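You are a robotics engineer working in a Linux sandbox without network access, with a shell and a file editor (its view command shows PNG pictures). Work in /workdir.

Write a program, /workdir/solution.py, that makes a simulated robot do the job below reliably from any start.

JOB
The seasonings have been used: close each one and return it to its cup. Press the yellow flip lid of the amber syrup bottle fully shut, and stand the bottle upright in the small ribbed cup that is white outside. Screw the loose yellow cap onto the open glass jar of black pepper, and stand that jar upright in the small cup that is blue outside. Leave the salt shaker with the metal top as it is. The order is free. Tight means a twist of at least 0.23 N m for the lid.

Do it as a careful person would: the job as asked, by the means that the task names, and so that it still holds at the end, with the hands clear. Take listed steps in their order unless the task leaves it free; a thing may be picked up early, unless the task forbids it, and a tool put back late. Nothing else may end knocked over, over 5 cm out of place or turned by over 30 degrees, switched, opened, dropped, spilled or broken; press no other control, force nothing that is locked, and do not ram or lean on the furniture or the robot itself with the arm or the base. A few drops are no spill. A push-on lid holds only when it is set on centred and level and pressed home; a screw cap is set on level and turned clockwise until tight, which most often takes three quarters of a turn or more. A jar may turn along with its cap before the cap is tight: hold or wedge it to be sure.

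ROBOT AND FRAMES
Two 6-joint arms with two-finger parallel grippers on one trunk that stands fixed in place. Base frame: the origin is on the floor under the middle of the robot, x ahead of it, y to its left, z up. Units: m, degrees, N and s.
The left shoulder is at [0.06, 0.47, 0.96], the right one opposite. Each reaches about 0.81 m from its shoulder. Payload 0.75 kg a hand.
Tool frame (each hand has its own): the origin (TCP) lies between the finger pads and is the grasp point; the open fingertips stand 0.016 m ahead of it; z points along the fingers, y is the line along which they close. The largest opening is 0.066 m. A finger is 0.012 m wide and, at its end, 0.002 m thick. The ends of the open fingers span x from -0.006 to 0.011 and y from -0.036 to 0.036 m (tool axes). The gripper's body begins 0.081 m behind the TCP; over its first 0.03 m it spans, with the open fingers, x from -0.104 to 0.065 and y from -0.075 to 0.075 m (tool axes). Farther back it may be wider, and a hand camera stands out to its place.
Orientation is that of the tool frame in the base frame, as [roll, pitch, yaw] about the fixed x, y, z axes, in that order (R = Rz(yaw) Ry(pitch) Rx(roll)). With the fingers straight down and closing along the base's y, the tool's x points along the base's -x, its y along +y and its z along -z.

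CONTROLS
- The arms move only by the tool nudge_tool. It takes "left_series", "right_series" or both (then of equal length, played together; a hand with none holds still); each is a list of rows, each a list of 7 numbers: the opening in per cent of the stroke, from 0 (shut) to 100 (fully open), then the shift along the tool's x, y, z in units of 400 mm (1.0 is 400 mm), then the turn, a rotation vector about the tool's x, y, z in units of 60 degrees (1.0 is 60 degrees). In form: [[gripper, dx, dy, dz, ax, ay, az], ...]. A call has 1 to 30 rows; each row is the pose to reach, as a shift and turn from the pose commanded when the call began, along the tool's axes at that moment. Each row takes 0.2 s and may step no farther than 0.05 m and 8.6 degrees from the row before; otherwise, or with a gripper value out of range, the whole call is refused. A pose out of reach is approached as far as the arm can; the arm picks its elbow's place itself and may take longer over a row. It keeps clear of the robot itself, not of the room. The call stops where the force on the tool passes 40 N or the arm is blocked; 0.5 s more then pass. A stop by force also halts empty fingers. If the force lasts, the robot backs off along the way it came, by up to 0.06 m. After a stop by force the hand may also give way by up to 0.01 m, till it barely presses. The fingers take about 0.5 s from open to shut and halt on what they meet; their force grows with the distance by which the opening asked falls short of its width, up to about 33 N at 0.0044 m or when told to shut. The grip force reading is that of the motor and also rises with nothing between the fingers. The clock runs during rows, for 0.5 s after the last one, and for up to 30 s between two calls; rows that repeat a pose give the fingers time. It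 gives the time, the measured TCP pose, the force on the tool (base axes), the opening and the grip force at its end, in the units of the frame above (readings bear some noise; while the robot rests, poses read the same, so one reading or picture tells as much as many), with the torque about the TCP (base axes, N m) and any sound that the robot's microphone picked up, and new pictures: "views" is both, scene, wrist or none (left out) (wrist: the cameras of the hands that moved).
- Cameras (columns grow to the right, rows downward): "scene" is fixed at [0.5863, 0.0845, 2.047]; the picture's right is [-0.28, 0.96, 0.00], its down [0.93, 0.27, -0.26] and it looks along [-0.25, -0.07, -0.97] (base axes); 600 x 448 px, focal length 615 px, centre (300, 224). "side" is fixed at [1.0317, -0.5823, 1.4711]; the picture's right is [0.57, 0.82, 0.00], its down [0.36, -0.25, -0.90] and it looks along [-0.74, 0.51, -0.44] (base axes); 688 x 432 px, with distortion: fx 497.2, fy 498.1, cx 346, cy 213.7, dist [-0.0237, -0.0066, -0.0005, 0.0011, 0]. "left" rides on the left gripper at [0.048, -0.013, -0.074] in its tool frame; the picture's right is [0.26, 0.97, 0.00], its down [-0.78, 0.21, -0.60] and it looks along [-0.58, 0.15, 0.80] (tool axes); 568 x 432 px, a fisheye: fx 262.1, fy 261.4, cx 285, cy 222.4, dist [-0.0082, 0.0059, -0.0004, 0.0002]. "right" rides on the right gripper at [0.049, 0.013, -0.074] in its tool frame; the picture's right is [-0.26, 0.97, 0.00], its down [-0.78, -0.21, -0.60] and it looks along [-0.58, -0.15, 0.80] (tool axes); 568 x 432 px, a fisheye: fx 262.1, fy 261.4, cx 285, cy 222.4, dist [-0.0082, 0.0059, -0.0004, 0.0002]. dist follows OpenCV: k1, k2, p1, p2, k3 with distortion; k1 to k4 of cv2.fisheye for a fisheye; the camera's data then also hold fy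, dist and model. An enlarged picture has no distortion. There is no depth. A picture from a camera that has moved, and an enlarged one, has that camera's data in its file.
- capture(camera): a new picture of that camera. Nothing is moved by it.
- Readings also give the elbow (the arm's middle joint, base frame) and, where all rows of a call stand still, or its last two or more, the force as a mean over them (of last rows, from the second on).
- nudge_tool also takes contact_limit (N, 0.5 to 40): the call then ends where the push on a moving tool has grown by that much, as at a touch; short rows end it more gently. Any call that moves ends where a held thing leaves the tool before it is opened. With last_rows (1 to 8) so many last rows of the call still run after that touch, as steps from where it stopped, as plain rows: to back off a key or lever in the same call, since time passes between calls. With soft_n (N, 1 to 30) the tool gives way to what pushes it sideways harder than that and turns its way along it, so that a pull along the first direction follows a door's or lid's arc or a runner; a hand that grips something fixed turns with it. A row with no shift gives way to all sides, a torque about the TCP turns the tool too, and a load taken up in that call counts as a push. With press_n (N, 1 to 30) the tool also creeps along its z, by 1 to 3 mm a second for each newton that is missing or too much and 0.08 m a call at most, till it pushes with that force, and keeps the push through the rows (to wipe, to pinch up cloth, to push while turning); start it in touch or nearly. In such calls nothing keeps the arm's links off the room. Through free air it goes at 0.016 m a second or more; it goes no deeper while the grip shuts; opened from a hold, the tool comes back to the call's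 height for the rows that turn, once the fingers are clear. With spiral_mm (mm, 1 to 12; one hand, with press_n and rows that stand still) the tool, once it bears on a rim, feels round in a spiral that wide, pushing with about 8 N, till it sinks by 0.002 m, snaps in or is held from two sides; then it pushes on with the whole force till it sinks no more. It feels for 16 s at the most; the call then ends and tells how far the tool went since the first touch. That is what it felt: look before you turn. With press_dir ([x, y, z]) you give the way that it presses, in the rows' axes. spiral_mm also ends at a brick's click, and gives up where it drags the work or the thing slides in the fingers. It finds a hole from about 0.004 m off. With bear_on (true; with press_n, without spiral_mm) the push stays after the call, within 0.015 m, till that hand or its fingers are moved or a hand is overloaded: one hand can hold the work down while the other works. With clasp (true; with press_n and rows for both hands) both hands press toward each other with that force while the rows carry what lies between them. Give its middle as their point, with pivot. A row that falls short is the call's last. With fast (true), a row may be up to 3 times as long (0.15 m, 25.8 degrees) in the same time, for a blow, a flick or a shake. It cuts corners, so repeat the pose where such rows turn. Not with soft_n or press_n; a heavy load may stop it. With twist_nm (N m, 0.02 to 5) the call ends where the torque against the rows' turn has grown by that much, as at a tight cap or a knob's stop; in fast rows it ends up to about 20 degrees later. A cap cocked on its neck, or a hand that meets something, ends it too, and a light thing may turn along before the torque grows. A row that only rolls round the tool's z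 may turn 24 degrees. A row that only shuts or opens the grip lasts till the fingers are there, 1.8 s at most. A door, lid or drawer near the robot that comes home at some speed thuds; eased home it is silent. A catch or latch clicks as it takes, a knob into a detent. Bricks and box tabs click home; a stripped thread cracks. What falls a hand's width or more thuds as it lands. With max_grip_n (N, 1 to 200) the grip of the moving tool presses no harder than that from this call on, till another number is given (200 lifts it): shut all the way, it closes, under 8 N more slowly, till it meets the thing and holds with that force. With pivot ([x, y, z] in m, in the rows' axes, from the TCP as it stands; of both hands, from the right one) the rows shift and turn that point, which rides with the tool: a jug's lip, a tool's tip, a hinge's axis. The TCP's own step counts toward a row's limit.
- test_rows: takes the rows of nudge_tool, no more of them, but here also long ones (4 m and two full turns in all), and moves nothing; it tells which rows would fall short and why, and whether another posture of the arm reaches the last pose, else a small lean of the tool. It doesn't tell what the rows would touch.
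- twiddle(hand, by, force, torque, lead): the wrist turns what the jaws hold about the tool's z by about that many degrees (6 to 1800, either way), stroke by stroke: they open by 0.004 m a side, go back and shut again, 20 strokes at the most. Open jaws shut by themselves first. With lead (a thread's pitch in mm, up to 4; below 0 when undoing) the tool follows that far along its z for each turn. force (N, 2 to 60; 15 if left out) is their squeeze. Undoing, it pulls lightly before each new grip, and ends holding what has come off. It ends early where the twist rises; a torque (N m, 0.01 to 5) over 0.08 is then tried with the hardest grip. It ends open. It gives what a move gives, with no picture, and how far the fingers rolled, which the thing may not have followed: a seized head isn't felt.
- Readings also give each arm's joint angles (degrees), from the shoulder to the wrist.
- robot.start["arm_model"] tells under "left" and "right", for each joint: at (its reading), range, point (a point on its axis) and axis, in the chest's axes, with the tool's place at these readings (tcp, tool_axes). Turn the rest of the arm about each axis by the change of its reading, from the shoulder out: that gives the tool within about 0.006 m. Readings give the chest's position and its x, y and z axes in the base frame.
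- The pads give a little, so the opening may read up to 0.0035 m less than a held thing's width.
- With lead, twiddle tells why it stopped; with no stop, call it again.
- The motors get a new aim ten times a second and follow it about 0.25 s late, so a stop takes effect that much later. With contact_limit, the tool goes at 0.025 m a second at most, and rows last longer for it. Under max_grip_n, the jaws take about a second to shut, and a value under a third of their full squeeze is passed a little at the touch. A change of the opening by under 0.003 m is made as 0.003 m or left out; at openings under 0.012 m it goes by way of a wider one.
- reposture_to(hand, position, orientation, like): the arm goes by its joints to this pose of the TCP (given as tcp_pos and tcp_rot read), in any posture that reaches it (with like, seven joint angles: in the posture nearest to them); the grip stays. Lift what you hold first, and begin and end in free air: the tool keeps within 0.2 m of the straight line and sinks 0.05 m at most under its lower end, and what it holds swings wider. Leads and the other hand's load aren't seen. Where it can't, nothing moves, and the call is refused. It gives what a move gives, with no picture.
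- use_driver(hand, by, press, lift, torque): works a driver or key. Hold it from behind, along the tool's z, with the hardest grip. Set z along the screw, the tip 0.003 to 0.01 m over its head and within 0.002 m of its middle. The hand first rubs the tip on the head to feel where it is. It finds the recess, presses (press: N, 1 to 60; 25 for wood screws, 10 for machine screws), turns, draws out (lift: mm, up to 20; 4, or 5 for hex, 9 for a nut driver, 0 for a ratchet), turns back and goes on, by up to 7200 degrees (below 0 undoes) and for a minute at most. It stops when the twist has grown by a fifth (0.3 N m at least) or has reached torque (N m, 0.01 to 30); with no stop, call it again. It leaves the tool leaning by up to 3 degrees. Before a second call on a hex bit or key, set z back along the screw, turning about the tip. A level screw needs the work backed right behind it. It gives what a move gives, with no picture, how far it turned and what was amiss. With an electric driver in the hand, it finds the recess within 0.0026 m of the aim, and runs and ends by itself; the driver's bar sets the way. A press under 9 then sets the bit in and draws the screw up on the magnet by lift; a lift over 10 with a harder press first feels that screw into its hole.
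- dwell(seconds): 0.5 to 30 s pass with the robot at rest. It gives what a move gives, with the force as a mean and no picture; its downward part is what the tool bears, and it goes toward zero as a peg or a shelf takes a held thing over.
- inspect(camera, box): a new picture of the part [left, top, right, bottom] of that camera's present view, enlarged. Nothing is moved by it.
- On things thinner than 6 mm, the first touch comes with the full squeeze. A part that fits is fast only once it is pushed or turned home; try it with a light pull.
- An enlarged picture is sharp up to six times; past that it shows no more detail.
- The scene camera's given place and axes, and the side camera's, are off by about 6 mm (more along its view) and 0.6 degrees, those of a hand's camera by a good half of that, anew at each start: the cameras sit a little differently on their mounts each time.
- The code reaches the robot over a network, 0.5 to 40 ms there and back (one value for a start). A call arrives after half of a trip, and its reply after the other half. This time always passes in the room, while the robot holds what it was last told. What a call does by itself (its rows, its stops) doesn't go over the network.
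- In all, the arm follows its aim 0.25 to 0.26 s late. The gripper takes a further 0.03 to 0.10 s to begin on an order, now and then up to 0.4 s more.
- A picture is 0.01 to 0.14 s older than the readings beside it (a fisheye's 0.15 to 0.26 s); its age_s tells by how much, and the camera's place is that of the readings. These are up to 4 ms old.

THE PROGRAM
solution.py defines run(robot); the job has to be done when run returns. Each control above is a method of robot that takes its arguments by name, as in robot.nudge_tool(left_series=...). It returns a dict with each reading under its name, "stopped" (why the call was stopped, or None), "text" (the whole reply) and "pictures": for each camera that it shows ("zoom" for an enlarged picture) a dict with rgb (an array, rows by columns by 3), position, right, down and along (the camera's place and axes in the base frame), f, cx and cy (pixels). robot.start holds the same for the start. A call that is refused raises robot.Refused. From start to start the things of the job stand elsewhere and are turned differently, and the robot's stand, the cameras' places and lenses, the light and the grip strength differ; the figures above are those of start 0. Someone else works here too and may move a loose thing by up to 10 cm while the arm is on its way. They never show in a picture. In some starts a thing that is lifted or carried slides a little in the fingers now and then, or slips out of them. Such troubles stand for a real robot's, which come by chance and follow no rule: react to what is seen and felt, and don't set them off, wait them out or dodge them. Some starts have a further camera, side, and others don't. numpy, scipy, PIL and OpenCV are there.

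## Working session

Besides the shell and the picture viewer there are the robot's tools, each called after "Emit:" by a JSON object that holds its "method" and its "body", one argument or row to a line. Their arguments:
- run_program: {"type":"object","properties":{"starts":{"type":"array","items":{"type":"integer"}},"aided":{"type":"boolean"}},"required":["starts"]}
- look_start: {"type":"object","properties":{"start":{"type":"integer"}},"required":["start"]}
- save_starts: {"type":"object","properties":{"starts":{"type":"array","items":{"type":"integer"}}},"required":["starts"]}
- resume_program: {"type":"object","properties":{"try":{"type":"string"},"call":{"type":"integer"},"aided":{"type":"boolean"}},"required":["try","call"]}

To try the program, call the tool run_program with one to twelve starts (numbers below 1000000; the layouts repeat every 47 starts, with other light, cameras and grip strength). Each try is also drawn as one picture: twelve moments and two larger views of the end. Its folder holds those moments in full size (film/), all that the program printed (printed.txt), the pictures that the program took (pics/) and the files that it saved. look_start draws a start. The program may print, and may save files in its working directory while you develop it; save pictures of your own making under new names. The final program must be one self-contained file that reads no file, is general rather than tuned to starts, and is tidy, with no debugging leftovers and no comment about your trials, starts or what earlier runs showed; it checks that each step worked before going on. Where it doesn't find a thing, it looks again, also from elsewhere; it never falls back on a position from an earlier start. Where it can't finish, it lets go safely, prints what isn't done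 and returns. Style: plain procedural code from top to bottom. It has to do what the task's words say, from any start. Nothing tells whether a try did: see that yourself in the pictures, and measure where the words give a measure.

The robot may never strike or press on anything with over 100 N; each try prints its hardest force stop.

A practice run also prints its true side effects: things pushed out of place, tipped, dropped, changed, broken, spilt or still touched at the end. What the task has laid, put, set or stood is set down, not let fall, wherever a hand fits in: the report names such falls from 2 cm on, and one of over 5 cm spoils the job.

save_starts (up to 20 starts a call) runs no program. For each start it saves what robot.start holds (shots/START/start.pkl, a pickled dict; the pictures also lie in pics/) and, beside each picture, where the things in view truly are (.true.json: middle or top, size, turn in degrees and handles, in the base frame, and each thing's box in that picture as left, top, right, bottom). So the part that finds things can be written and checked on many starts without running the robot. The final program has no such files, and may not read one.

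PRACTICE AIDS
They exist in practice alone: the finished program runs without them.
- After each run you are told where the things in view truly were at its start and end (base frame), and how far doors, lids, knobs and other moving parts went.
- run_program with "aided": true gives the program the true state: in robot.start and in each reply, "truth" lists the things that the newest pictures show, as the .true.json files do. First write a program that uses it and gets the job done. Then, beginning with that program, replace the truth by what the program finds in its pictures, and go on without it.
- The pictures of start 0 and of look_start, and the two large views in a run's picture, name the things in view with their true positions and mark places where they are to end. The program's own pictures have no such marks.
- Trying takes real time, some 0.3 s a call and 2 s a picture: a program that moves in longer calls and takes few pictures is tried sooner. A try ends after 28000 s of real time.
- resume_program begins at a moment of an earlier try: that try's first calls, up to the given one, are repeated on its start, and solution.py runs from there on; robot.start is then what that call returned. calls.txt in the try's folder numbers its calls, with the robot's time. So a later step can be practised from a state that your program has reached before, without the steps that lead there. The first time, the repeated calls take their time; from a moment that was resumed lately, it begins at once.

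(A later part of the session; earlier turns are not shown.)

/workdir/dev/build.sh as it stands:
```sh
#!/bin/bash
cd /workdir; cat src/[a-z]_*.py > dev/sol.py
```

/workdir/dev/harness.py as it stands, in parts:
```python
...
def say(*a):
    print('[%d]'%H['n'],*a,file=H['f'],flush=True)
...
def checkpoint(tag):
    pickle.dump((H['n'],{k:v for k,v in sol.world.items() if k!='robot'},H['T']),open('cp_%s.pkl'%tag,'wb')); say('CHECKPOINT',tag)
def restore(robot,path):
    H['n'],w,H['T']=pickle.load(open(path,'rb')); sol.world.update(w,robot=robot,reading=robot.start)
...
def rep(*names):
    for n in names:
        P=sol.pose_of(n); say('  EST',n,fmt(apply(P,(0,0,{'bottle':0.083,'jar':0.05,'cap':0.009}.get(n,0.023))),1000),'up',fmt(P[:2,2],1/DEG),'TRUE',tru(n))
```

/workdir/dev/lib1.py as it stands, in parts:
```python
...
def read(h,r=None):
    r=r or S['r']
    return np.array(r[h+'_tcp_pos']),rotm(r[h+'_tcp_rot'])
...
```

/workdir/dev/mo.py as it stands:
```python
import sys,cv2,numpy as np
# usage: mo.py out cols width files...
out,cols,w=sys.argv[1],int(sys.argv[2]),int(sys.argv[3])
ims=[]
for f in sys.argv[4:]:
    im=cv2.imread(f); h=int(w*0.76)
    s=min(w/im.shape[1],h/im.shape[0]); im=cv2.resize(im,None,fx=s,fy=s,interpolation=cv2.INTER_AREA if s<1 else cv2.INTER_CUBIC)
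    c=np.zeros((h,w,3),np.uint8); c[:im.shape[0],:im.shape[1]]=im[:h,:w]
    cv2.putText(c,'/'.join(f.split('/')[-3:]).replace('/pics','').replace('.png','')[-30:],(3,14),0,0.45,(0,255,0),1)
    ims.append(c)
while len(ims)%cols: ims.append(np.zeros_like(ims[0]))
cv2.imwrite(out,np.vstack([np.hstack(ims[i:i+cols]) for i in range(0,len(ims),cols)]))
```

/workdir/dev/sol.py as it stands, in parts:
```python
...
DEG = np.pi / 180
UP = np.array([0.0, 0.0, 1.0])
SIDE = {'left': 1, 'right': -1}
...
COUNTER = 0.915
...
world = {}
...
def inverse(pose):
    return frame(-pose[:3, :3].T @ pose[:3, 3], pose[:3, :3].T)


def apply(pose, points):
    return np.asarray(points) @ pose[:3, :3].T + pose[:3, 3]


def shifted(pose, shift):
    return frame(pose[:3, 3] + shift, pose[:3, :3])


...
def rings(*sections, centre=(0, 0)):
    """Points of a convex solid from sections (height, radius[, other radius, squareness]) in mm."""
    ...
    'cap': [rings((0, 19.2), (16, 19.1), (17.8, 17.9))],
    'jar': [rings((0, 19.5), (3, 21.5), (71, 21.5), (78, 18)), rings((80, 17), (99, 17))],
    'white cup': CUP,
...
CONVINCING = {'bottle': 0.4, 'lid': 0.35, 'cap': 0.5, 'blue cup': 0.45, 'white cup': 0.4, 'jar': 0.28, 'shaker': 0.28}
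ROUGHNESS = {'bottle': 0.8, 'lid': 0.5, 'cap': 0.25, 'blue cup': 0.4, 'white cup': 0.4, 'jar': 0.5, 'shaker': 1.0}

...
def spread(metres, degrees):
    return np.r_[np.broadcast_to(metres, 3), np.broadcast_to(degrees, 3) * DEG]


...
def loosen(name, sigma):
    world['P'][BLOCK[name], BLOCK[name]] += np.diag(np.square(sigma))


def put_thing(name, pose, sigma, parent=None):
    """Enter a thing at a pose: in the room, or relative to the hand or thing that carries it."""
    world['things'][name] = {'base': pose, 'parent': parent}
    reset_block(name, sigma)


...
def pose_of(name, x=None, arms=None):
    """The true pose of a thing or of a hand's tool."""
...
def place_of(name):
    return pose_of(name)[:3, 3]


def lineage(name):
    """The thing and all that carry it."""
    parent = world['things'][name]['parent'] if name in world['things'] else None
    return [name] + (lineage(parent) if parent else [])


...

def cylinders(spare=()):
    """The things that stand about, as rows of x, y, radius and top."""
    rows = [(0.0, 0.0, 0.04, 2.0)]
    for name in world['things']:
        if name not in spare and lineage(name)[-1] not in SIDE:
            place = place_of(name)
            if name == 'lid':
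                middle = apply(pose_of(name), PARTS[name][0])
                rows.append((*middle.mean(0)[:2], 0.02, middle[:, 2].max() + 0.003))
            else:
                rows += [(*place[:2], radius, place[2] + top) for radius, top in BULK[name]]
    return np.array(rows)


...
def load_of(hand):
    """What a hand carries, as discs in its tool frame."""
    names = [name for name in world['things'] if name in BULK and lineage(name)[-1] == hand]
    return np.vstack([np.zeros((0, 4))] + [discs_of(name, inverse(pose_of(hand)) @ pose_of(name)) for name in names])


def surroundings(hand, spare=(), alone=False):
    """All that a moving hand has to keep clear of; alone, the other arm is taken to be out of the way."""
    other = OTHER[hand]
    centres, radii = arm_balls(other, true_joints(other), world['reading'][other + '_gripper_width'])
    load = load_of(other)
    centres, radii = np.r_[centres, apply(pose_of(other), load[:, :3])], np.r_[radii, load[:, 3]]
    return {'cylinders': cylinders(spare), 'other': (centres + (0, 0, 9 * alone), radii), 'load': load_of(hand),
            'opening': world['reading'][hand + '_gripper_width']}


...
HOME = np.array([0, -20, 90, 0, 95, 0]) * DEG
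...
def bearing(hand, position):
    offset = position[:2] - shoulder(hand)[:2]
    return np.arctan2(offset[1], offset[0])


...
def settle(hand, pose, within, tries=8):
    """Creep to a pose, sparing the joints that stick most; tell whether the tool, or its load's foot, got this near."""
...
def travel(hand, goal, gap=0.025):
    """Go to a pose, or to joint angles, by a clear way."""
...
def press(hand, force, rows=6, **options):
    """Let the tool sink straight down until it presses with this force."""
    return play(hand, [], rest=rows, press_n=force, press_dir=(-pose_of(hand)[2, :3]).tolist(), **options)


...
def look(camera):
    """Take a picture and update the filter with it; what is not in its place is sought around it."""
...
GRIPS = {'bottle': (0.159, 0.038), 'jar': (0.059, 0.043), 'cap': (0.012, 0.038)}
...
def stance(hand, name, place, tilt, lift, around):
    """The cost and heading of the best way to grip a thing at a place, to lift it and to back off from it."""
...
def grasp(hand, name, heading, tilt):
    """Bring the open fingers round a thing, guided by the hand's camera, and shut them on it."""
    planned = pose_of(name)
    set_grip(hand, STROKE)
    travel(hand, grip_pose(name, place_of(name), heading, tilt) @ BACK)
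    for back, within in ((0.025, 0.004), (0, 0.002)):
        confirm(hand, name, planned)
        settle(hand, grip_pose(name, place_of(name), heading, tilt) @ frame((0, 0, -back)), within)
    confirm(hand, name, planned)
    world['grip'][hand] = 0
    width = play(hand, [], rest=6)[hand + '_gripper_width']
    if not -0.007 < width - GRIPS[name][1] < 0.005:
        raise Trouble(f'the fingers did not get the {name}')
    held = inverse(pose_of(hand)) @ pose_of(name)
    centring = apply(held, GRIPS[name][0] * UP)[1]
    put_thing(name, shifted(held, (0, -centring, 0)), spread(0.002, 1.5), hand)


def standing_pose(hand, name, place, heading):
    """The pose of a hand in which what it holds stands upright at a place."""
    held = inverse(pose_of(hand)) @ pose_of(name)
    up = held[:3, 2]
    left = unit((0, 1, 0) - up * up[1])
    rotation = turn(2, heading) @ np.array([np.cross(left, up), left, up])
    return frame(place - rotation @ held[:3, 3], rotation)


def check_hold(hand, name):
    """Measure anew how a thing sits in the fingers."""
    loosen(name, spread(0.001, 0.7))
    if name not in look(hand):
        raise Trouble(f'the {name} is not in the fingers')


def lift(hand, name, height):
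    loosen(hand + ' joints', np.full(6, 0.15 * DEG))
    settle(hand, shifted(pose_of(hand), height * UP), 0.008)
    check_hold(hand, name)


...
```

Emit:
{"method": "resume_program", "body": {
  "try": "012_start0",
  "call": 72,
  "aided": true
}}

```text
start 0: the program ran to its end; ended at 183 s after 58 calls; force stops 0; side effects: spice is still touched; spice/cap is still touched; picture: runs/014_start0/film.png
truly, at the start (base frame, m): cane syrup bottle flip lid middle [0.46, -0.044, 1.102], turned to 80.0 degrees (shut 0.0, open 150.0); cane syrup bottle middle [0.477, -0.052, 0.998], turned 65.0 degrees; fat dish top [0.543, -0.241, 0.923], turned -4.0 degrees; spice jar middle [0.496, 0.088, 0.965], turned -179.0 degrees; ramekin top [0.46, 0.344, 0.923], turned -90.0 degrees; ramekin middle [0.46, 0.344, 0.938], turned -90.0 degrees; salt shaker middle [0.5, -0.356, 0.959], turned -90.0 degrees; lid middle [0.5, 0.234, 0.924], turned -90.0 degrees; drippings dish middle [0.543, -0.241, 0.938], turned -4.0 degrees
truly, at the end (base frame, m): cane syrup bottle flip lid middle [0.544, -0.242, 1.094], turned to -0.0 degrees (shut 0.0, open 150.0); cane syrup bottle middle [0.544, -0.242, 1.006], turned 45.0 degrees; spice jar middle [0.403, 0.129, 0.969], turned 177.0 degrees; ramekin top [0.46, 0.344, 0.923], turned -90.0 degrees; lid middle [0.402, 0.128, 1.035], turned -93.0 degrees; ramekin middle [0.46, 0.344, 0.938], turned -90.0 degrees; drippings dish middle [0.543, -0.241, 0.938], turned -4.0 degrees
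truly, parts that move: cane syrup bottle flip lid turns from 0 (shut) to 150 (open) degrees: 80 at the start, -0 to 80 on the way, -0 at the end
```

```bash
cd /workdir; cut -c1-200 runs/014_start0/log.txt | sed 's/| err.*//'
```

```text
[72] left 29.999999999999996 -40.54167162328739 -44.15747573925958
[73] nudge r 14  (337.5 -476.3 1178.8) F (9 1 6) Mz -0.07 w66.0  
[74] nudge l 2  (349.1 480.7 1178.2) F (1 -0 1) Mz 0.02 w66.0  
[75] nudge l 22  (480.8 112.4 1024.9) F (-12 11 -2) Mz 0.0 w66.0  
[76] LOOK 76 left left 0.97/1.0 cap 0.98/0.6 jar 0.59/1.0 
[77] nudge l 6  (492.2 100.3 998.7) F (-13 13 -4) Mz -0.04 w66.0  
[78] LOOK 78 left left 0.97/1.0 jar 0.55/1.0 
[79] nudge l 5  (502.8 90.5 978.2) F (-14 13 -4) Mz 0.0 w66.0  
[80] nudge l 3  (502.7 90.4 981.8) F (-13 11 -5) Mz 0.02 w66.0  
[81] nudge l 3  (502.1 91.1 983.3) F (-4 3 1) Mz 0.07 w66.0  
[82] LOOK 82 left left 0.96/1.0 jar 0.61/1.0 
[83] nudge l 7  (501.2 91.2 982.3) F (-11 9 1) Mz -0.04 w41.1  
[84] nudge l 6  (502.0 90.9 1001.2) F (-8 6 -9) Mz -0.02 w41.1  
[85] LOOK 85 left left 0.84/0.5 jar 0.61/0.8 
[85]   EST jar (501.8 91.5 985.5) up (0.2 -0.1) TRUE (496 88 984) yaw -179 tilt 1
[86] nudge l 13  (406.4 135.2 1002.2) F (14 -12 1) Mz 0.01 w41.1  
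[87] LOOK 87 left left 0.92/0.5 cap 0.98/1.0 jar 0.64/0.8 
[87]   EST jar (406.1 135.1 986.7) up (-0.5 0.1) TRUE (401 132 984) yaw 177 tilt 1
[88] nudge l 6  (405.9 133.1 992.1) F (2 -1 6) Mz -0.02 w41.1  
[89] nudge l 7 {'press_n': 3, 'press_dir': [0.48, -0.01, 0.88]} (407.0 131.7 984.7) F (-1 0 7) Mz -0.03 w41.1  
[90] nudge l 2  (406.7 131.9 984.8) F (-4 3 -3) Mz -0.06 w66.0  
[91] nudge l 9  (384.4 151.8 1021.1) F (2 -1 -9) Mz 0.04 w66.0  
[92] LOOK 92 left left 0.97/1.0 cap 0.96/1.0 jar 0.58/1.0 
[92]   EST jar (407.2 132.6 965.0) up (-0.0 -0.0) TRUE (401 131 965) yaw 177 tilt 0
[92] CHECKPOINT spot
[93] nudge l 24  (361.9 460.6 1181.6) F (12 -1 9) Mz 0.0 w66.0  
[94] nudge l 2  (347.4 473.3 1183.7) F (12 -1 10) Mz -0.09 w66.0  
[94] 2.329584431939776 60.05067515099799
[95] nudge r 2  (334.7 -476.8 1178.9) F (3 0 1) Mz 0.02 w66.0  
[96] nudge r 24  (480.2 -140.2 1106.9) F (2 1 6) Mz 0.06 w66.0  
[97] nudge r 15  (378.0 80.1 986.1) F (2 3 6) Mz -0.09 w66.0  
[98] LOOK 98 right right 0.93/1.0 blue cup 0.78/0.7 jar 0.65/1.0 
[99] nudge r 6  (391.9 106.6 978.7) F (-7 -15 3) Mz 0.04 w66.0  
[100] LOOK 100 right right 0.94/1.0 blue cup 0.78/0.6 jar 0.61/1.0 
[101] nudge r 5  (402.2 129.4 974.2) F (-10 -15 1) Mz -0.06 w66.0  
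[102] nudge r 3  (405.0 128.1 974.1) F (6 15 -3) Mz -0.02 w66.0  
[103] nudge r 3  (404.4 126.6 972.1) F (9 18 -5) Mz -0.1 w66.0  
[104] nudge r 3  (404.6 127.2 975.9) F (2 5 -5) Mz -0.03 w66.0  
[105] LOOK 105 right right 0.95/1.0 blue cup 0.71/0.6 jar 0.62/1.0 
[106] nudge r 7  (405.5 126.8 976.7) F (1 3 0) Mz -0.08 w40.2  
[107] LOOK 107 right right 0.85/0.4 blue cup 0.70/0.6 jar 0.49/0.9 
[107]   EST jar (409.8 132.0 963.5) up (0.5 0.2) TRUE (402 129 966) yaw 177 tilt 2
[107] CHECKPOINT held
[107] 0.39658389948628936 -42.40847274245867
[108] nudge l 2  (345.4 473.8 1183.0) F (5 0 2) Mz -0.02 w66.0  
[109] nudge l 24  (511.3 252.1 1001.1) F (-17 9 -5) Mz 0.04 w66.0  
[110] nudge l 2  (511.0 235.2 987.2) F (-16 8 -4) Mz 0.02 w66.0  
[111] LOOK 111 left left 0.96/1.0 blue cup 0.77/0.4 cap 0.98/1.0 
[112] nudge l 6  (511.7 233.7 962.1) F (13 -7 5) Mz -0.02 w66.0  
[113] nudge l 3  (508.5 235.3 962.0) F (9 -4 3) Mz -0.02 w66.0  
[114] LOOK 114 left left 0.96/1.0 blue cup 0.61/0.3 cap 0.97/1.0 
[115] nudge l 6  (506.9 236.3 932.3) F (13 -7 15) Mz 0.05 w66.0  
[116] LOOK 116 left left 0.92/1.0 cap 0.96/1.0 
[117] nudge l 7  (506.7 235.4 932.4) F (-1 1 9) Mz -0.03 w37.5  
[118] nudge l 8  (506.1 235.6 960.6) F (-0 -0 -8) Mz 0.0 w37.5  
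[119] LOOK 119 left left 0.93/0.6 blue cup 0.67/0.3 cap 0.99/0.7 
[119]   EST cap (504.2 237.9 954.0) up (1.1 -0.6) TRUE (498 233 953) yaw -91 tilt 1
[119] CHECKPOINT cap
[120] nudge l 9  (412.2 131.1 1055.8) F (0 0 -9) Mz 0.03 w37.5  
[121] LOOK 121 left left 0.86/0.6 lid 0.00/0.9 blue cup 0.86/0.6 cap 0.98/0.7 jar 0.46/0.4 
[122] LOOK 122 right right 0.77/0.5 blue cup 0.73/0.7 cap 0.02/0.4 jar 0.43/0.9 
[122]   EST cap (410.9 133.8 1048.6) up (-0.2 -0.6) TRUE (403 131 1049) yaw -93 tilt 2
[122]   EST jar (409.1 131.1 966.4) up (-0.2 -0.5) TRUE (403 129 968) yaw 178 tilt 11
[123] nudge l 3  (409.6 128.0 1039.8) F (20 -18 8) Mz 0.03 w37.5  
[124] nudge l 3  (410.4 127.3 1039.7) F (15 -14 6) Mz -0.02 w37.5  
[125] nudge l 3  (410.0 127.8 1040.3) F (-4 4 -9) Mz 0.02 w37.5  
[126] nudge l 3  (411.1 129.1 1041.3) F (-6 6 -9) Mz 0.03 w37.5  
[126] True
[127] LOOK 127 left left 0.89/0.6 lid 0.00/0.4 blue cup 0.86/0.5 cap 0.99/0.7 jar 0.45/0.4 
[128] LOOK 128 right right 0.81/0.4 blue cup 0.74/0.6 cap 0.08/0.4 jar 0.44/0.9 
[128]   EST cap (409.1 131.2 1034.9) up (0.5 -0.3) TRUE (402 128 1034) yaw -93 tilt 1
[128]   EST jar (409.2 131.3 967.0) up (-0.2 -0.6) TRUE (403 129 969) yaw 177 tilt 11
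[128] True
[129] LOOK 129 left left 0.91/0.6 lid 0.00/0.4 blue cup 0.86/0.5 cap 0.99/0.7 jar 0.43/0.4 
[130] LOOK 130 right right 0.80/0.4 blue cup 0.74/0.6 cap 0.07/0.4 jar 0.44/0.9 
[130]   EST cap (409.0 131.2 1035.0) up (0.6 -0.4) TRUE (402 128 1035) yaw -93 tilt 1
[130]   EST jar (409.2 131.4 967.1) up (-0.3 -0.7) TRUE (403 129 969) yaw 177 tilt 11
[130] CHECKPOINT over
```

```bash
cd /workdir; R=runs/014_start0; python dev/mo.py dev/a.png 3 600 $R/o_105_right.jpg $R/o_107_right.jpg $R/o_130_right.jpg $R/o_116_left.jpg $R/o_129_left.jpg $R/film/11*; python - <<'E'
import sys; sys.path.insert(0,'/workdir/dev')
from off import *
L,T=pickle.load(open('runs/014_start0/log.pkl','rb'))
for n,(k,a,r) in enumerate(L,72):
    if n>102 and 'right_tcp_pos' in r and n<125: print(n,r['time'],r['right_tcp_pos'],r['right_tcp_rot'],r['right_gripper_width'],r['right_finger_force'])
E
```

```text
103 153.5 [0.4039, 0.1312, 0.9664] [-152.6, 75.7, -91.2] 0.066 0.0
104 154.6 [0.4043, 0.1318, 0.9701] [-149.5, 76.4, -88.1] 0.066 0.0
106 156.9 [0.4048, 0.1315, 0.9708] [-149.6, 76.5, -88.4] 0.0402 32.8
108 158.1 [0.4049, 0.1315, 0.971] [-149.6, 76.5, -88.3] 0.0402 33.2
109 163.6 [0.405, 0.1316, 0.9719] [-149.4, 76.6, -88.1] 0.0402 33.0
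110 164.5 [0.4051, 0.1315, 0.972] [-149.3, 76.6, -88.1] 0.0402 32.6
112 166.5 [0.4051, 0.1315, 0.9723] [-149.3, 76.6, -88.1] 0.0402 33.0
113 167.6 [0.4051, 0.1316, 0.9724] [-149.3, 76.7, -88.1] 0.0402 32.9
115 169.6 [0.4052, 0.1314, 0.9726] [-149.2, 76.7, -88.0] 0.0402 32.6
117 171.9 [0.4053, 0.1313, 0.9729] [-149.1, 76.7, -87.9] 0.0402 32.7
118 174.0 [0.4054, 0.1312, 0.9731] [-149.0, 76.7, -87.8] 0.0402 33.2
120 176.6 [0.4052, 0.1313, 0.9736] [-148.7, 76.7, -87.5] 0.0399 31.9
123 179.0 [0.4053, 0.1313, 0.9738] [-148.7, 76.8, -87.4] 0.0399 31.7
124 180.1 [0.4053, 0.1313, 0.974] [-148.6, 76.8, -87.4] 0.0399 31.7
```

View /workdir/dev/a.png

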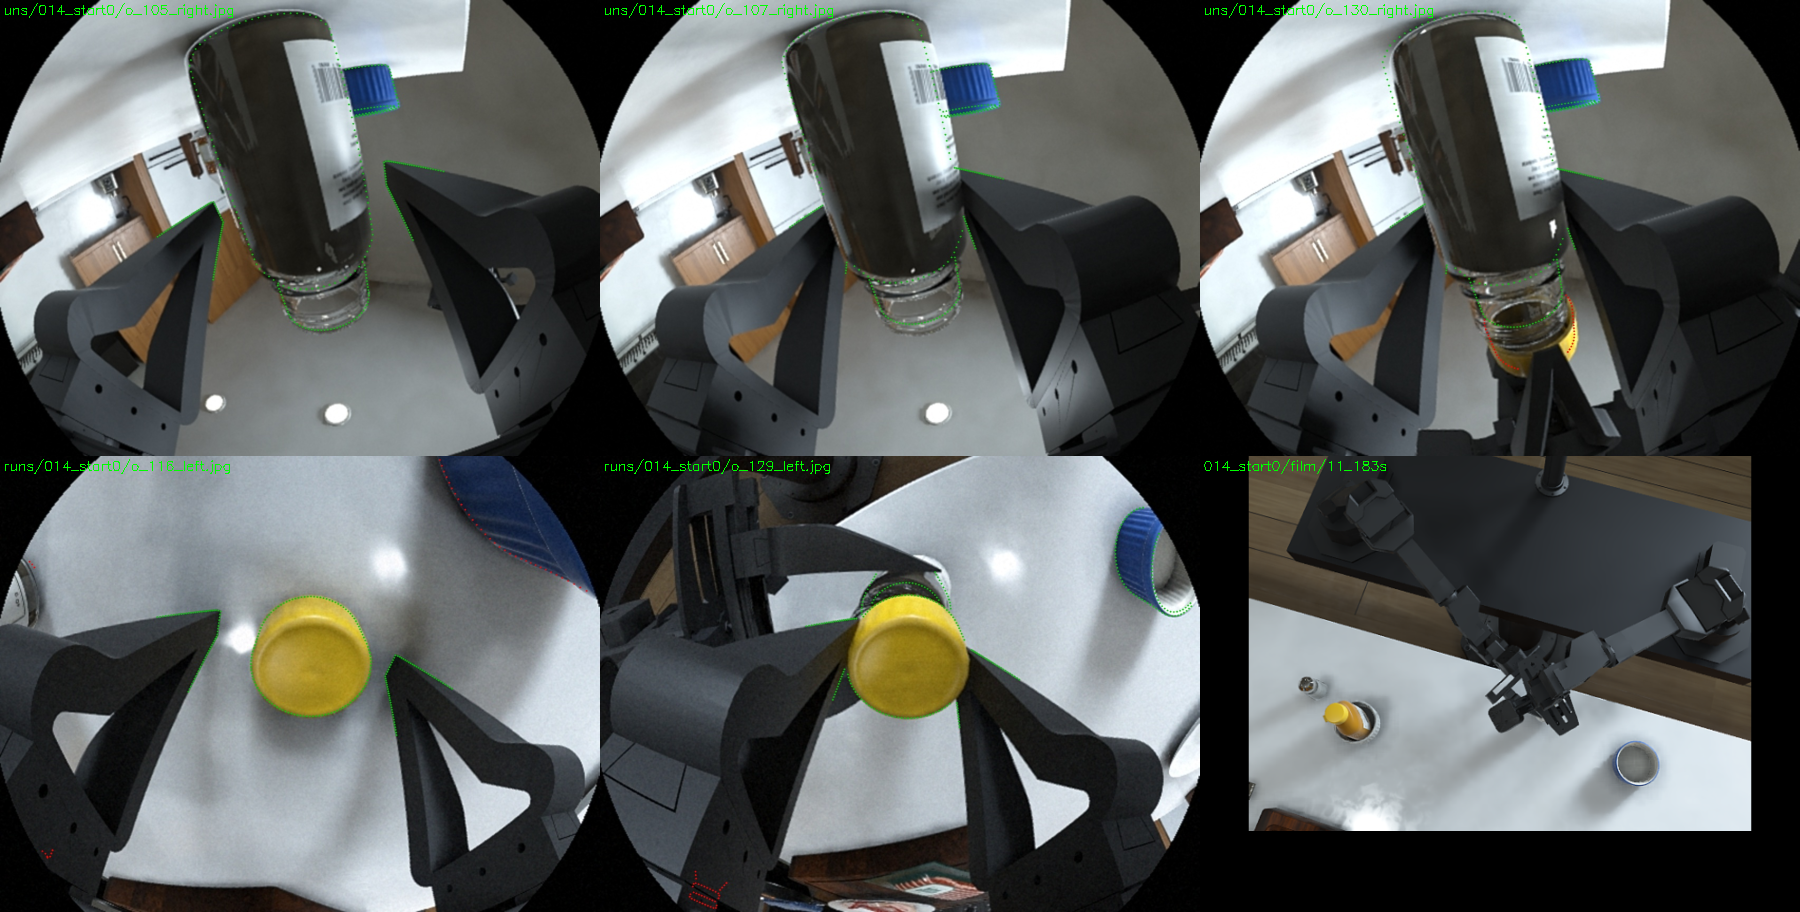

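```bash
cd /workdir; R=runs/014_start0; python - <<'E'
import cv2,numpy as np,pickle
R='runs/014_start0/'
def crop(f,x,y,w,h,k): return cv2.resize(cv2.imread(R+f)[y:y+h,x:x+w],None,fx=k,fy=k,interpolation=cv2.INTER_CUBIC)
a=crop('o_100_right.jpg',380,0,400,660,1.5); b=crop('o_105_right.jpg',340,0,400,660,1.5); c=crop('o_078_left.jpg',340,0,400,660,1.5)
cv2.imwrite('dev/a.png',np.hstack([a,b,c]))
import json,glob
for t in json.load(open('shots/0/pics/000_scene.true.json'))['things']: print({k:t[k] for k in t if k in('name','size','foot_top_z')})
E
```

```text
{'name': 'cane syrup bottle flip lid'}
{'name': 'cane syrup bottle', 'size': [0.072, 0.046, 0.166], 'foot_top_z': [0.915, 1.081]}
{'name': 'fat dish', 'size': [0.058, 0.058]}
{'name': 'spice jar', 'size': [0.043, 0.043, 0.1], 'foot_top_z': [0.915, 1.015]}
{'name': 'ramekin', 'size': [0.058, 0.058]}
{'name': 'ramekin', 'size': [0.09, 0.088, 0.046], 'foot_top_z': [0.915, 0.961]}
{'name': 'salt shaker', 'size': [0.042, 0.042, 0.088], 'foot_top_z': [0.915, 1.003]}
{'name': 'lid', 'size': [0.039, 0.039, 0.018], 'foot_top_z': [0.915, 0.933]}
{'name': 'drippings dish', 'size': [0.09, 0.088, 0.046], 'foot_top_z': [0.915, 0.961]}
```

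View /workdir/dev/a.png

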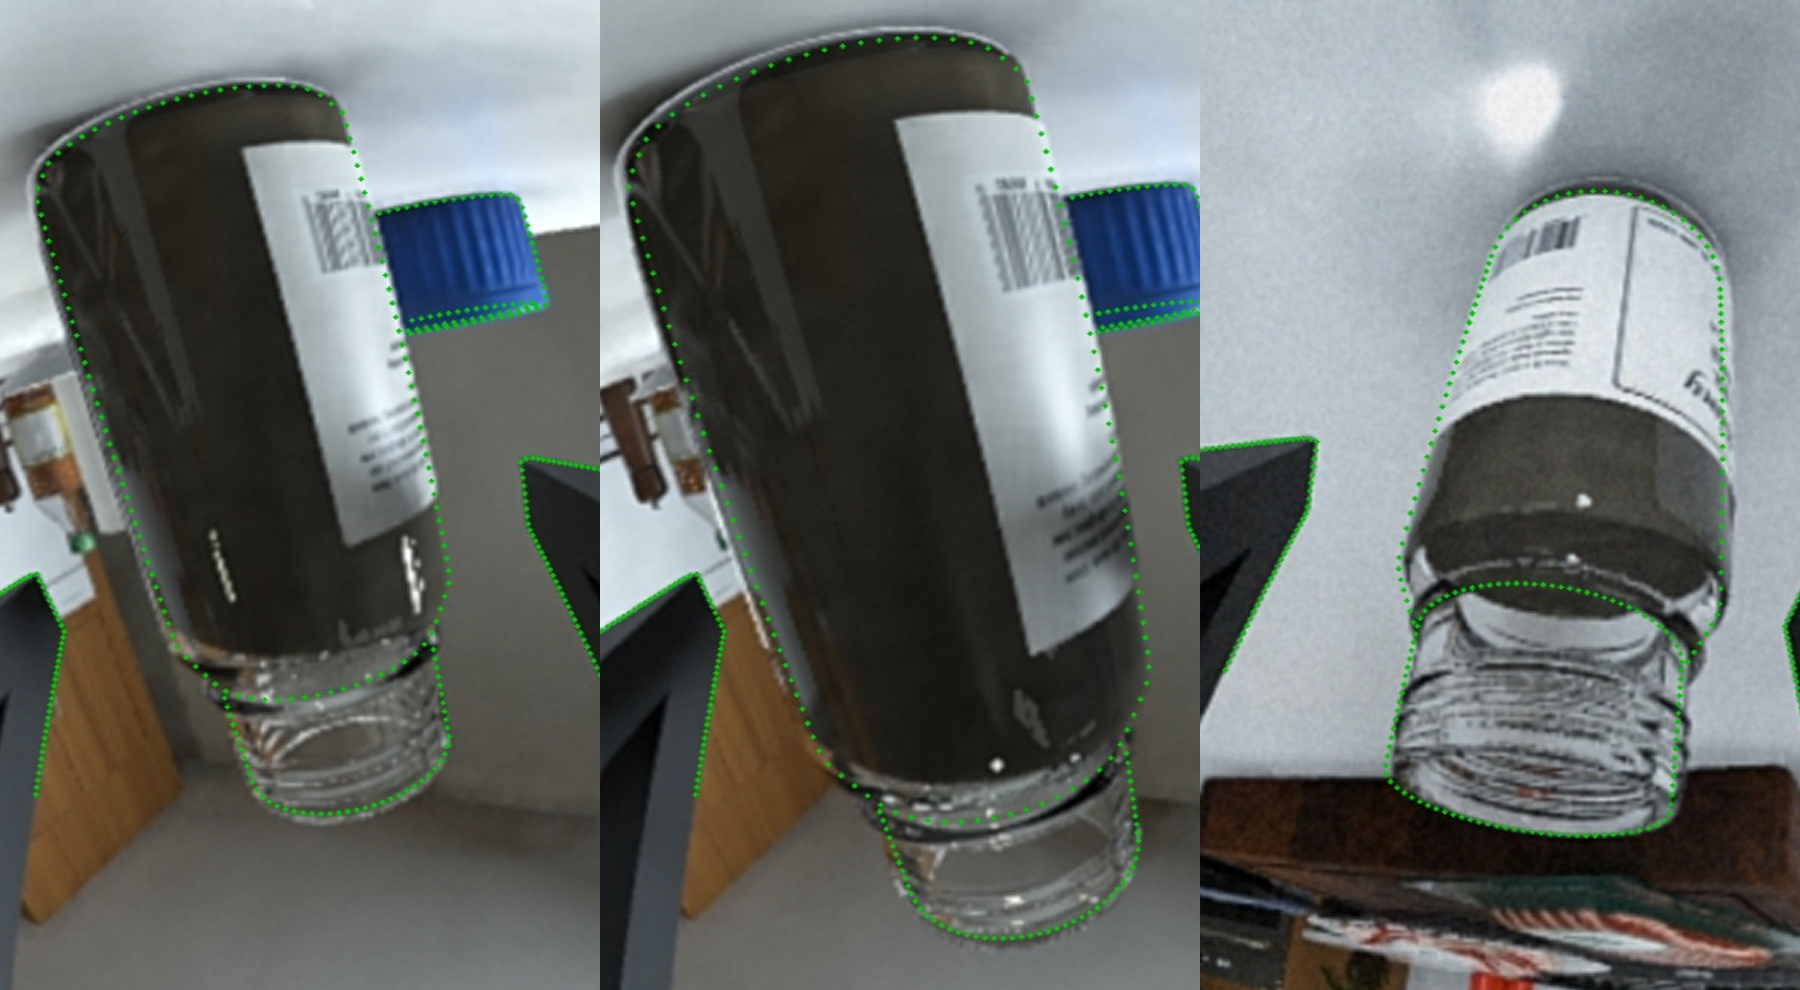

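```bash
cd /workdir; python - <<'E'
p='src/c_motion.py'; s=open(p).read()
s=s.replace('''def cylinders(spare=()):
    """The things that stand about, as rows of x, y, radius and top."""''','''def cylinders(hand, spare):
    """The things that this hand does not carry, as rows of x, y, radius and top."""''')
s=s.replace("if name not in spare and lineage(name)[-1] not in SIDE:","if name not in spare and lineage(name)[-1] != hand:")
s=s.replace('''    load = load_of(other)
    centres, radii = np.r_[centres, apply(pose_of(other), load[:, :3])], np.r_[radii, load[:, 3]]
''','')
s=s.replace("cylinders(spare), 'other'","cylinders(hand, spare), 'other'")
open(p,'w').write(s)
p='src/a_model.py'; s=open(p).read()
s=s.replace("'jar': [rings((0, 19.5), (3, 21.5), (71, 21.5), (78, 18)), rings((80, 17), (99, 17))]","'jar': [rings((0.5, 19.3), (3, 21), (70, 21), (78, 18)), rings((80, 17), (99.7, 17))]")
s=s.replace("'jar': 0.5, 'shaker': 1.0}","'jar': 0.7, 'shaker': 1.0}")
s=s.replace('''def put_thing(''','''def constrain(residual, sigma):
    """Update the filter with the knowledge that a function of its state is zero, give or take sigma."""
    x, covariance = world['x'], world['P']
    error = residual(x)
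    rows = np.array([residual(x + 1e-6 * axis) - error for axis in np.eye(len(x))]).T / 1e-6
    gain = covariance @ rows.T @ np.linalg.inv(rows @ covariance @ rows.T + np.diag(np.square(sigma)))
    world['x'], world['P'] = x - gain @ error, covariance - gain @ rows @ covariance


def put_thing(''')
open(p,'w').write(s)
p='src/f_carry.py'; s=open(p).read()
a=s.index("    held = inverse(pose_of(hand)) @ pose_of(name)\n    centring"); b=s.index('def standing_pose')
s=s[:a]+'''    held = inverse(pose_of(hand)) @ pose_of(name)
    put_thing(name, shifted(held, (0, -apply(held, GRIPS[name][0] * UP)[1], 0)), spread(0.0015, 1.5), hand)
    centre(hand, name)


def centre(hand, name):
    """Tell the filter that a held thing lies midway between the fingers and square to them."""
    def off_centre(x):
        held = inverse(pose_of(hand, x)) @ pose_of(name, x)
        return np.array([apply(held, GRIPS[name][0] * UP)[1], held[1, 2]])
    constrain(off_centre, (0.0003, 1 * DEG))


'''+s[b:]
s=s.replace("    loosen(name, spread(0.001, 0.7))\n","    loosen(name, spread(0.001, 0.7))\n    centre(hand, name)\n")
open(p,'w').write(s)
E
cat > dev/exp.py <<'E'
import harness,sol
from harness import *
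from sol import *
def upright(name):
    constrain(lambda x: np.r_[pose_of(name,x)[2,3]-COUNTER,pose_of(name,x)[:2,2]],(0.0005,0.5*DEG,0.5*DEG))
def f(robot):
    restore(robot,'/workdir/runs/014_start0/cp_spot.pkl')
    travel('left',HOME)
    cost,heading=stance('right','jar',place_of('jar'),80*DEG,0,surroundings('right',['jar'],True)); say(cost,heading/DEG)
    grasp('right','jar',heading,80*DEG); look('right'); rep('jar')
    press('right',3,bear_on=True); loosen('jar',spread(0.001,1)); upright('jar'); centre('right','jar'); look('right'); rep('jar'); checkpoint('held')
    cost,heading=stance('left','cap',place_of('cap'),0,0.04,surroundings('left',['cap'])); say(cost,heading/DEG)
    grasp('left','cap',heading,0); lift('left','cap',0.04); rep('cap'); checkpoint('cap')
    heading=bearing('left',place_of('jar'))
    at=lambda h: standing_pose('left','cap',apply(pose_of('jar'),(0,0,0.1+h)),heading)
    travel('left',at(0.03),0.02)
    for i in range(2):
        check_hold('left','cap'); look('right'); rep('cap','jar'); say(settle('left',at(0.008),0.001))
    look('left'); look('right'); rep('cap','jar'); checkpoint('over')
E
bash dev/build.sh
```

```text
(no output)
```

Emit:
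{"method": "resume_program", "body": {
  "try": "014_start0",
  "call": 92,
  "aided": true
}}

```text
start 0: the program ran to its end; ended at 185 s after 38 calls; force stops 0; side effects: spice is still touched; spice/cap is still touched; picture: runs/015_start0/film.png
truly, at the start (base frame, m): cane syrup bottle flip lid middle [0.46, -0.044, 1.102], turned to 80.0 degrees (shut 0.0, open 150.0); cane syrup bottle middle [0.477, -0.052, 0.998], turned 65.0 degrees; fat dish top [0.543, -0.241, 0.923], turned -4.0 degrees; spice jar middle [0.496, 0.088, 0.965], turned -179.0 degrees; ramekin top [0.46, 0.344, 0.923], turned -90.0 degrees; ramekin middle [0.46, 0.344, 0.938], turned -90.0 degrees; salt shaker middle [0.5, -0.356, 0.959], turned -90.0 degrees; lid middle [0.5, 0.234, 0.924], turned -90.0 degrees; drippings dish middle [0.543, -0.241, 0.938], turned -4.0 degrees
truly, at the end (base frame, m): cane syrup bottle flip lid middle [0.544, -0.242, 1.094], turned to -0.0 degrees (shut 0.0, open 150.0); cane syrup bottle middle [0.544, -0.242, 1.006], turned 45.0 degrees; spice jar middle [0.403, 0.13, 0.966], turned 177.0 degrees; ramekin top [0.46, 0.344, 0.923], turned -90.0 degrees; lid middle [0.401, 0.128, 1.027], turned -92.0 degrees; ramekin middle [0.46, 0.344, 0.938], turned -90.0 degrees; drippings dish middle [0.543, -0.241, 0.938], turned -4.0 degrees
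truly, parts that move: cane syrup bottle flip lid turns from 0 (shut) to 150 (open) degrees: 80 at the start, -0 to 80 on the way, -0 at the end
```

```bash
cd /workdir; cut -c1-200 runs/015_start0/log.txt | sed 's/| err.*//' | tail -n +10
```

```text
[101] nudge r 5  (402.3 129.4 974.4) F (-11 -15 0) Mz -0.03 w66.0  
[102] nudge r 3  (404.6 127.8 973.2) F (6 14 -5) Mz -0.02 w66.0  
[103] nudge r 3  (406.7 126.0 972.5) F (9 14 -5) Mz 0.05 w66.0  
[104] nudge r 3  (405.4 126.7 975.5) F (5 8 -7) Mz -0.06 w66.0  
[105] LOOK 105 right right 0.94/1.0 blue cup 0.70/0.6 jar 0.55/1.0 
[106] nudge r 7  (403.5 128.1 976.8) F (3 6 0) Mz -0.1 w40.2  
[107] LOOK 107 right right 0.80/0.5 blue cup 0.70/0.6 jar 0.49/0.9 
[107]   EST jar (406.1 132.7 963.8) up (-0.3 -0.1) TRUE (401 131 966) yaw 177 tilt 1
[108] nudge r 7 {'press_n': 3, 'press_dir': [0.98, 0.0, 0.18], 'bear_on': True} (403.4 128.0 982.3) F (0 3 5) Mz -0.06 w40.2  
[109] LOOK 109 right right 0.79/0.5 blue cup 0.71/0.6 jar 0.47/0.9 
[109]   EST jar (406.8 133.8 965.6) up (-0.2 -0.2) TRUE (401 131 971) yaw 177 tilt 3
[109] CHECKPOINT held
[109] 0.3899679988459228 -42.41029115407765
[110] nudge l 2  (345.5 473.5 1183.1) F (3 0 1) Mz -0.04 w66.0  
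[111] nudge l 24  (511.3 251.1 1001.0) F (-21 11 -7) Mz 0.01 w66.0  
[112] nudge l 2  (510.0 235.0 988.1) F (-19 10 -5) Mz 0.04 w66.0  
[113] LOOK 113 left left 0.96/1.0 blue cup 0.78/0.4 cap 0.97/1.0 
[114] nudge l 6  (511.9 233.4 962.6) F (14 -6 6) Mz -0.01 w66.0  
[115] nudge l 3  (507.8 235.1 962.5) F (-3 2 -0) Mz 0.0 w66.0  
[116] LOOK 116 left left 0.96/1.0 blue cup 0.63/0.3 cap 0.97/1.0 
[117] nudge l 6  (508.3 234.7 931.9) F (10 -6 14) Mz -0.02 w66.0  
[118] LOOK 118 left left 0.93/1.0 cap 0.97/1.0 
[119] nudge l 7  (508.2 234.1 931.9) F (-9 5 5) Mz 0.01 w37.5  
[120] nudge l 8  (507.2 235.1 957.9) F (-0 -0 -8) Mz -0.02 w37.5  
[121] LOOK 121 left left 0.96/0.6 blue cup 0.64/0.3 cap 0.98/0.7 
[121]   EST cap (503.9 238.8 950.9) up (1.2 -0.6) TRUE (498 234 950) yaw -90 tilt 1
[121] CHECKPOINT cap
[122] nudge l 20  (410.5 128.3 1062.5) F (-18 18 -12) Mz -0.03 w37.5  
[123] LOOK 123 left left 0.93/0.6 blue cup 0.84/0.6 cap 0.98/0.7 jar 0.59/0.5 
[124] LOOK 124 right right 0.78/0.5 blue cup 0.70/0.6 cap 0.06/0.7 jar 0.43/0.9 
[124]   EST cap (406.9 131.8 1055.0) up (-0.2 0.0) TRUE (400 129 1054) yaw -92 tilt 1
[124]   EST jar (408.6 133.1 960.8) up (-0.8 -1.5) TRUE (403 130 966) yaw 177 tilt 3
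[125] nudge l 6  (411.3 127.6 1032.8) F (19 -20 8) Mz 0.05 w37.5  
[126] nudge l 3  (411.1 127.6 1034.6) F (-4 2 -8) Mz 0.03 w37.5  
[126] True
[127] LOOK 127 left left 0.92/0.6 lid 0.05/0.3 blue cup 0.87/0.5 cap 0.98/0.7 jar 0.54/0.4 
[128] LOOK 128 right right 0.78/0.5 blue cup 0.71/0.6 cap 0.10/0.5 jar 0.47/0.9 
[128]   EST cap (407.7 130.9 1027.7) up (0.4 -0.5) TRUE (401 128 1027) yaw -92 tilt 1
[128]   EST jar (408.7 133.2 961.0) up (-0.8 -1.5) TRUE (403 130 966) yaw 177 tilt 3
[128] True
[129] LOOK 129 left left 0.94/0.6 blue cup 0.84/0.5 cap 0.98/0.7 jar 0.53/0.4 
[130] LOOK 130 right right 0.78/0.5 blue cup 0.71/0.6 cap 0.20/0.5 jar 0.48/0.9 
[130]   EST cap (407.6 130.9 1027.7) up (0.5 -0.6) TRUE (401 128 1027) yaw -92 tilt 1
[130]   EST jar (408.8 133.2 961.0) up (-0.8 -1.5) TRUE (403 130 966) yaw 177 tilt 3
[130] CHECKPOINT over
```

```bash
cd /workdir; R=runs/015_start0; python dev/mo.py dev/a.png 3 600 $R/o_107_right.jpg $R/o_109_right.jpg $R/o_124_right.jpg $R/o_130_right.jpg $R/o_123_left.jpg $R/o_129_left.jpg; python - <<'E'
import sys; sys.path.insert(0,'/workdir/dev')
from off import *
L,T=pickle.load(open('runs/015_start0/log.pkl','rb'))
for n,(k,a,r) in enumerate(L,92):
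    if n>102 and 'right_tcp_pos' in r and n<127: print(n,r['time'],r['right_tcp_pos'],r['right_joint angles'],r['right_ft_force'],r['right_moment'])
print(L[16][2]['text'][-700:])
E
```

```text
103 153.4 [0.4064, 0.1308, 0.9673] [60.0, 39.1, 0.0, 79.5, -1.0, -15.8, -5.9] [8.6, 14.0, -5.4] [-0.06, -0.04, 0.05]
104 154.5 [0.4051, 0.1315, 0.9701] [60.0, 38.9, 0.0, 79.6, -1.7, -15.9, -5.2] [4.8, 8.4, -7.0] [0.12, 0.01, -0.06]
106 156.9 [0.403, 0.1327, 0.9712] [60.2, 38.8, 0.0, 79.5, -1.7, -15.8, -5.5] [2.9, 6.0, 0.0] [-0.19, 0.19, -0.1]
108 159.0 [0.4031, 0.1328, 0.9766] [60.1, 38.7, 0.0, 80.0, -2.2, -18.5, -5.0] [0.2, 2.8, 5.2] [-0.34, 0.26, -0.06]
110 160.2 [0.4039, 0.1327, 0.9736] [60.1, 39.1, 0.0, 80.1, -2.4, -18.9, -4.9] [-0.9, 2.2, 4.9] [-0.35, 0.28, -0.09]
111 165.5 [0.4042, 0.1326, 0.9711] [60.0, 39.6, 0.0, 80.4, -2.7, -20.9, -4.6] [-0.8, 1.1, 7.0] [-0.36, 0.3, -0.08]
112 166.4 [0.4043, 0.1326, 0.971] [60.0, 39.6, 0.0, 80.4, -2.7, -20.9, -4.6] [-1.1, 0.7, 6.2] [-0.34, 0.26, -0.05]
114 168.3 [0.4043, 0.1326, 0.971] [60.0, 39.6, 0.0, 80.4, -2.7, -21.0, -4.6] [-1.7, -0.2, 7.6] [-0.34, 0.3, -0.09]
115 169.4 [0.4044, 0.1326, 0.971] [60.0, 39.6, 0.0, 80.4, -2.7, -21.0, -4.6] [-1.3, 0.5, 6.6] [-0.33, 0.27, -0.08]
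117 171.4 [0.4046, 0.1324, 0.9709] [59.9, 39.7, 0.0, 80.4, -2.7, -21.0, -4.6] [-0.8, -0.2, 6.6] [-0.25, 0.22, -0.05]
119 173.7 [0.4046, 0.1324, 0.9709] [59.9, 39.7, 0.0, 80.4, -2.7, -21.0, -4.5] [-1.0, 1.0, 6.9] [-0.26, 0.22, -0.05]
120 175.8 [0.4047, 0.1324, 0.971] [59.9, 39.7, 0.0, 80.4, -2.7, -21.1, -4.5] [-0.7, 0.2, 7.1] [-0.26, 0.26, -0.06]
122 180.6 [0.405, 0.1324, 0.9711] [59.9, 39.7, 0.0, 80.4, -2.7, -21.1, -4.5] [-1.2, 0.5, 6.8] [-0.2, 0.19, -0.04]
125 183.2 [0.4051, 0.1324, 0.9711] [59.9, 39.7, 0.0, 80.4, -2.8, -21.1, -4.5] [-1.1, -0.5, 6.3] [-0.17, 0.17, -0.06]
126 184.4 [0.4051, 0.1324, 0.9711] [59.9, 39.7, 0.0, 80.4, -2.8, -21.1, -4.5] [-0.8, 0.4, 6.7] [-0.16, 0.17, -0.02]
oment: [-0.03, -0.01, -0.06]
left_gripper_width: 0.066
left_finger_force: 0.0
left_joint angles: [-0.2, -21.5, 0.0, 89.7, 1.1, 96.2, 0.5]
left_elbow: [0.0051, 0.4701, 1.261]
right_tcp_pos: [0.4031, 0.1328, 0.9766]
right_tcp_rot: [-146.3, 77.6, -84.8]
right_ft_force: [0.2, 2.8, 5.2]
right_mean force: [3.34, 8.37, 1.06]
right_still pressing with: 3
right_moment: [-0.34, 0.26, -0.06]
right_gripper_width: 0.0402
right_finger_force: 33.0
right_joint angles: [60.1, 38.7, 0.0, 80.0, -2.2, -18.5, -5.0]
right_elbow: [0.1769, -0.267, 1.1569]
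right joints allow a turn about the tool's z of: [180.0, -170.0]
chest position: [0.0, -0.0, 0.96]
chest axes: [[1.0, 0.0, 0.0], [0.0, 1.0, 0.0], [0.0, 0.0, 1.0]]
```

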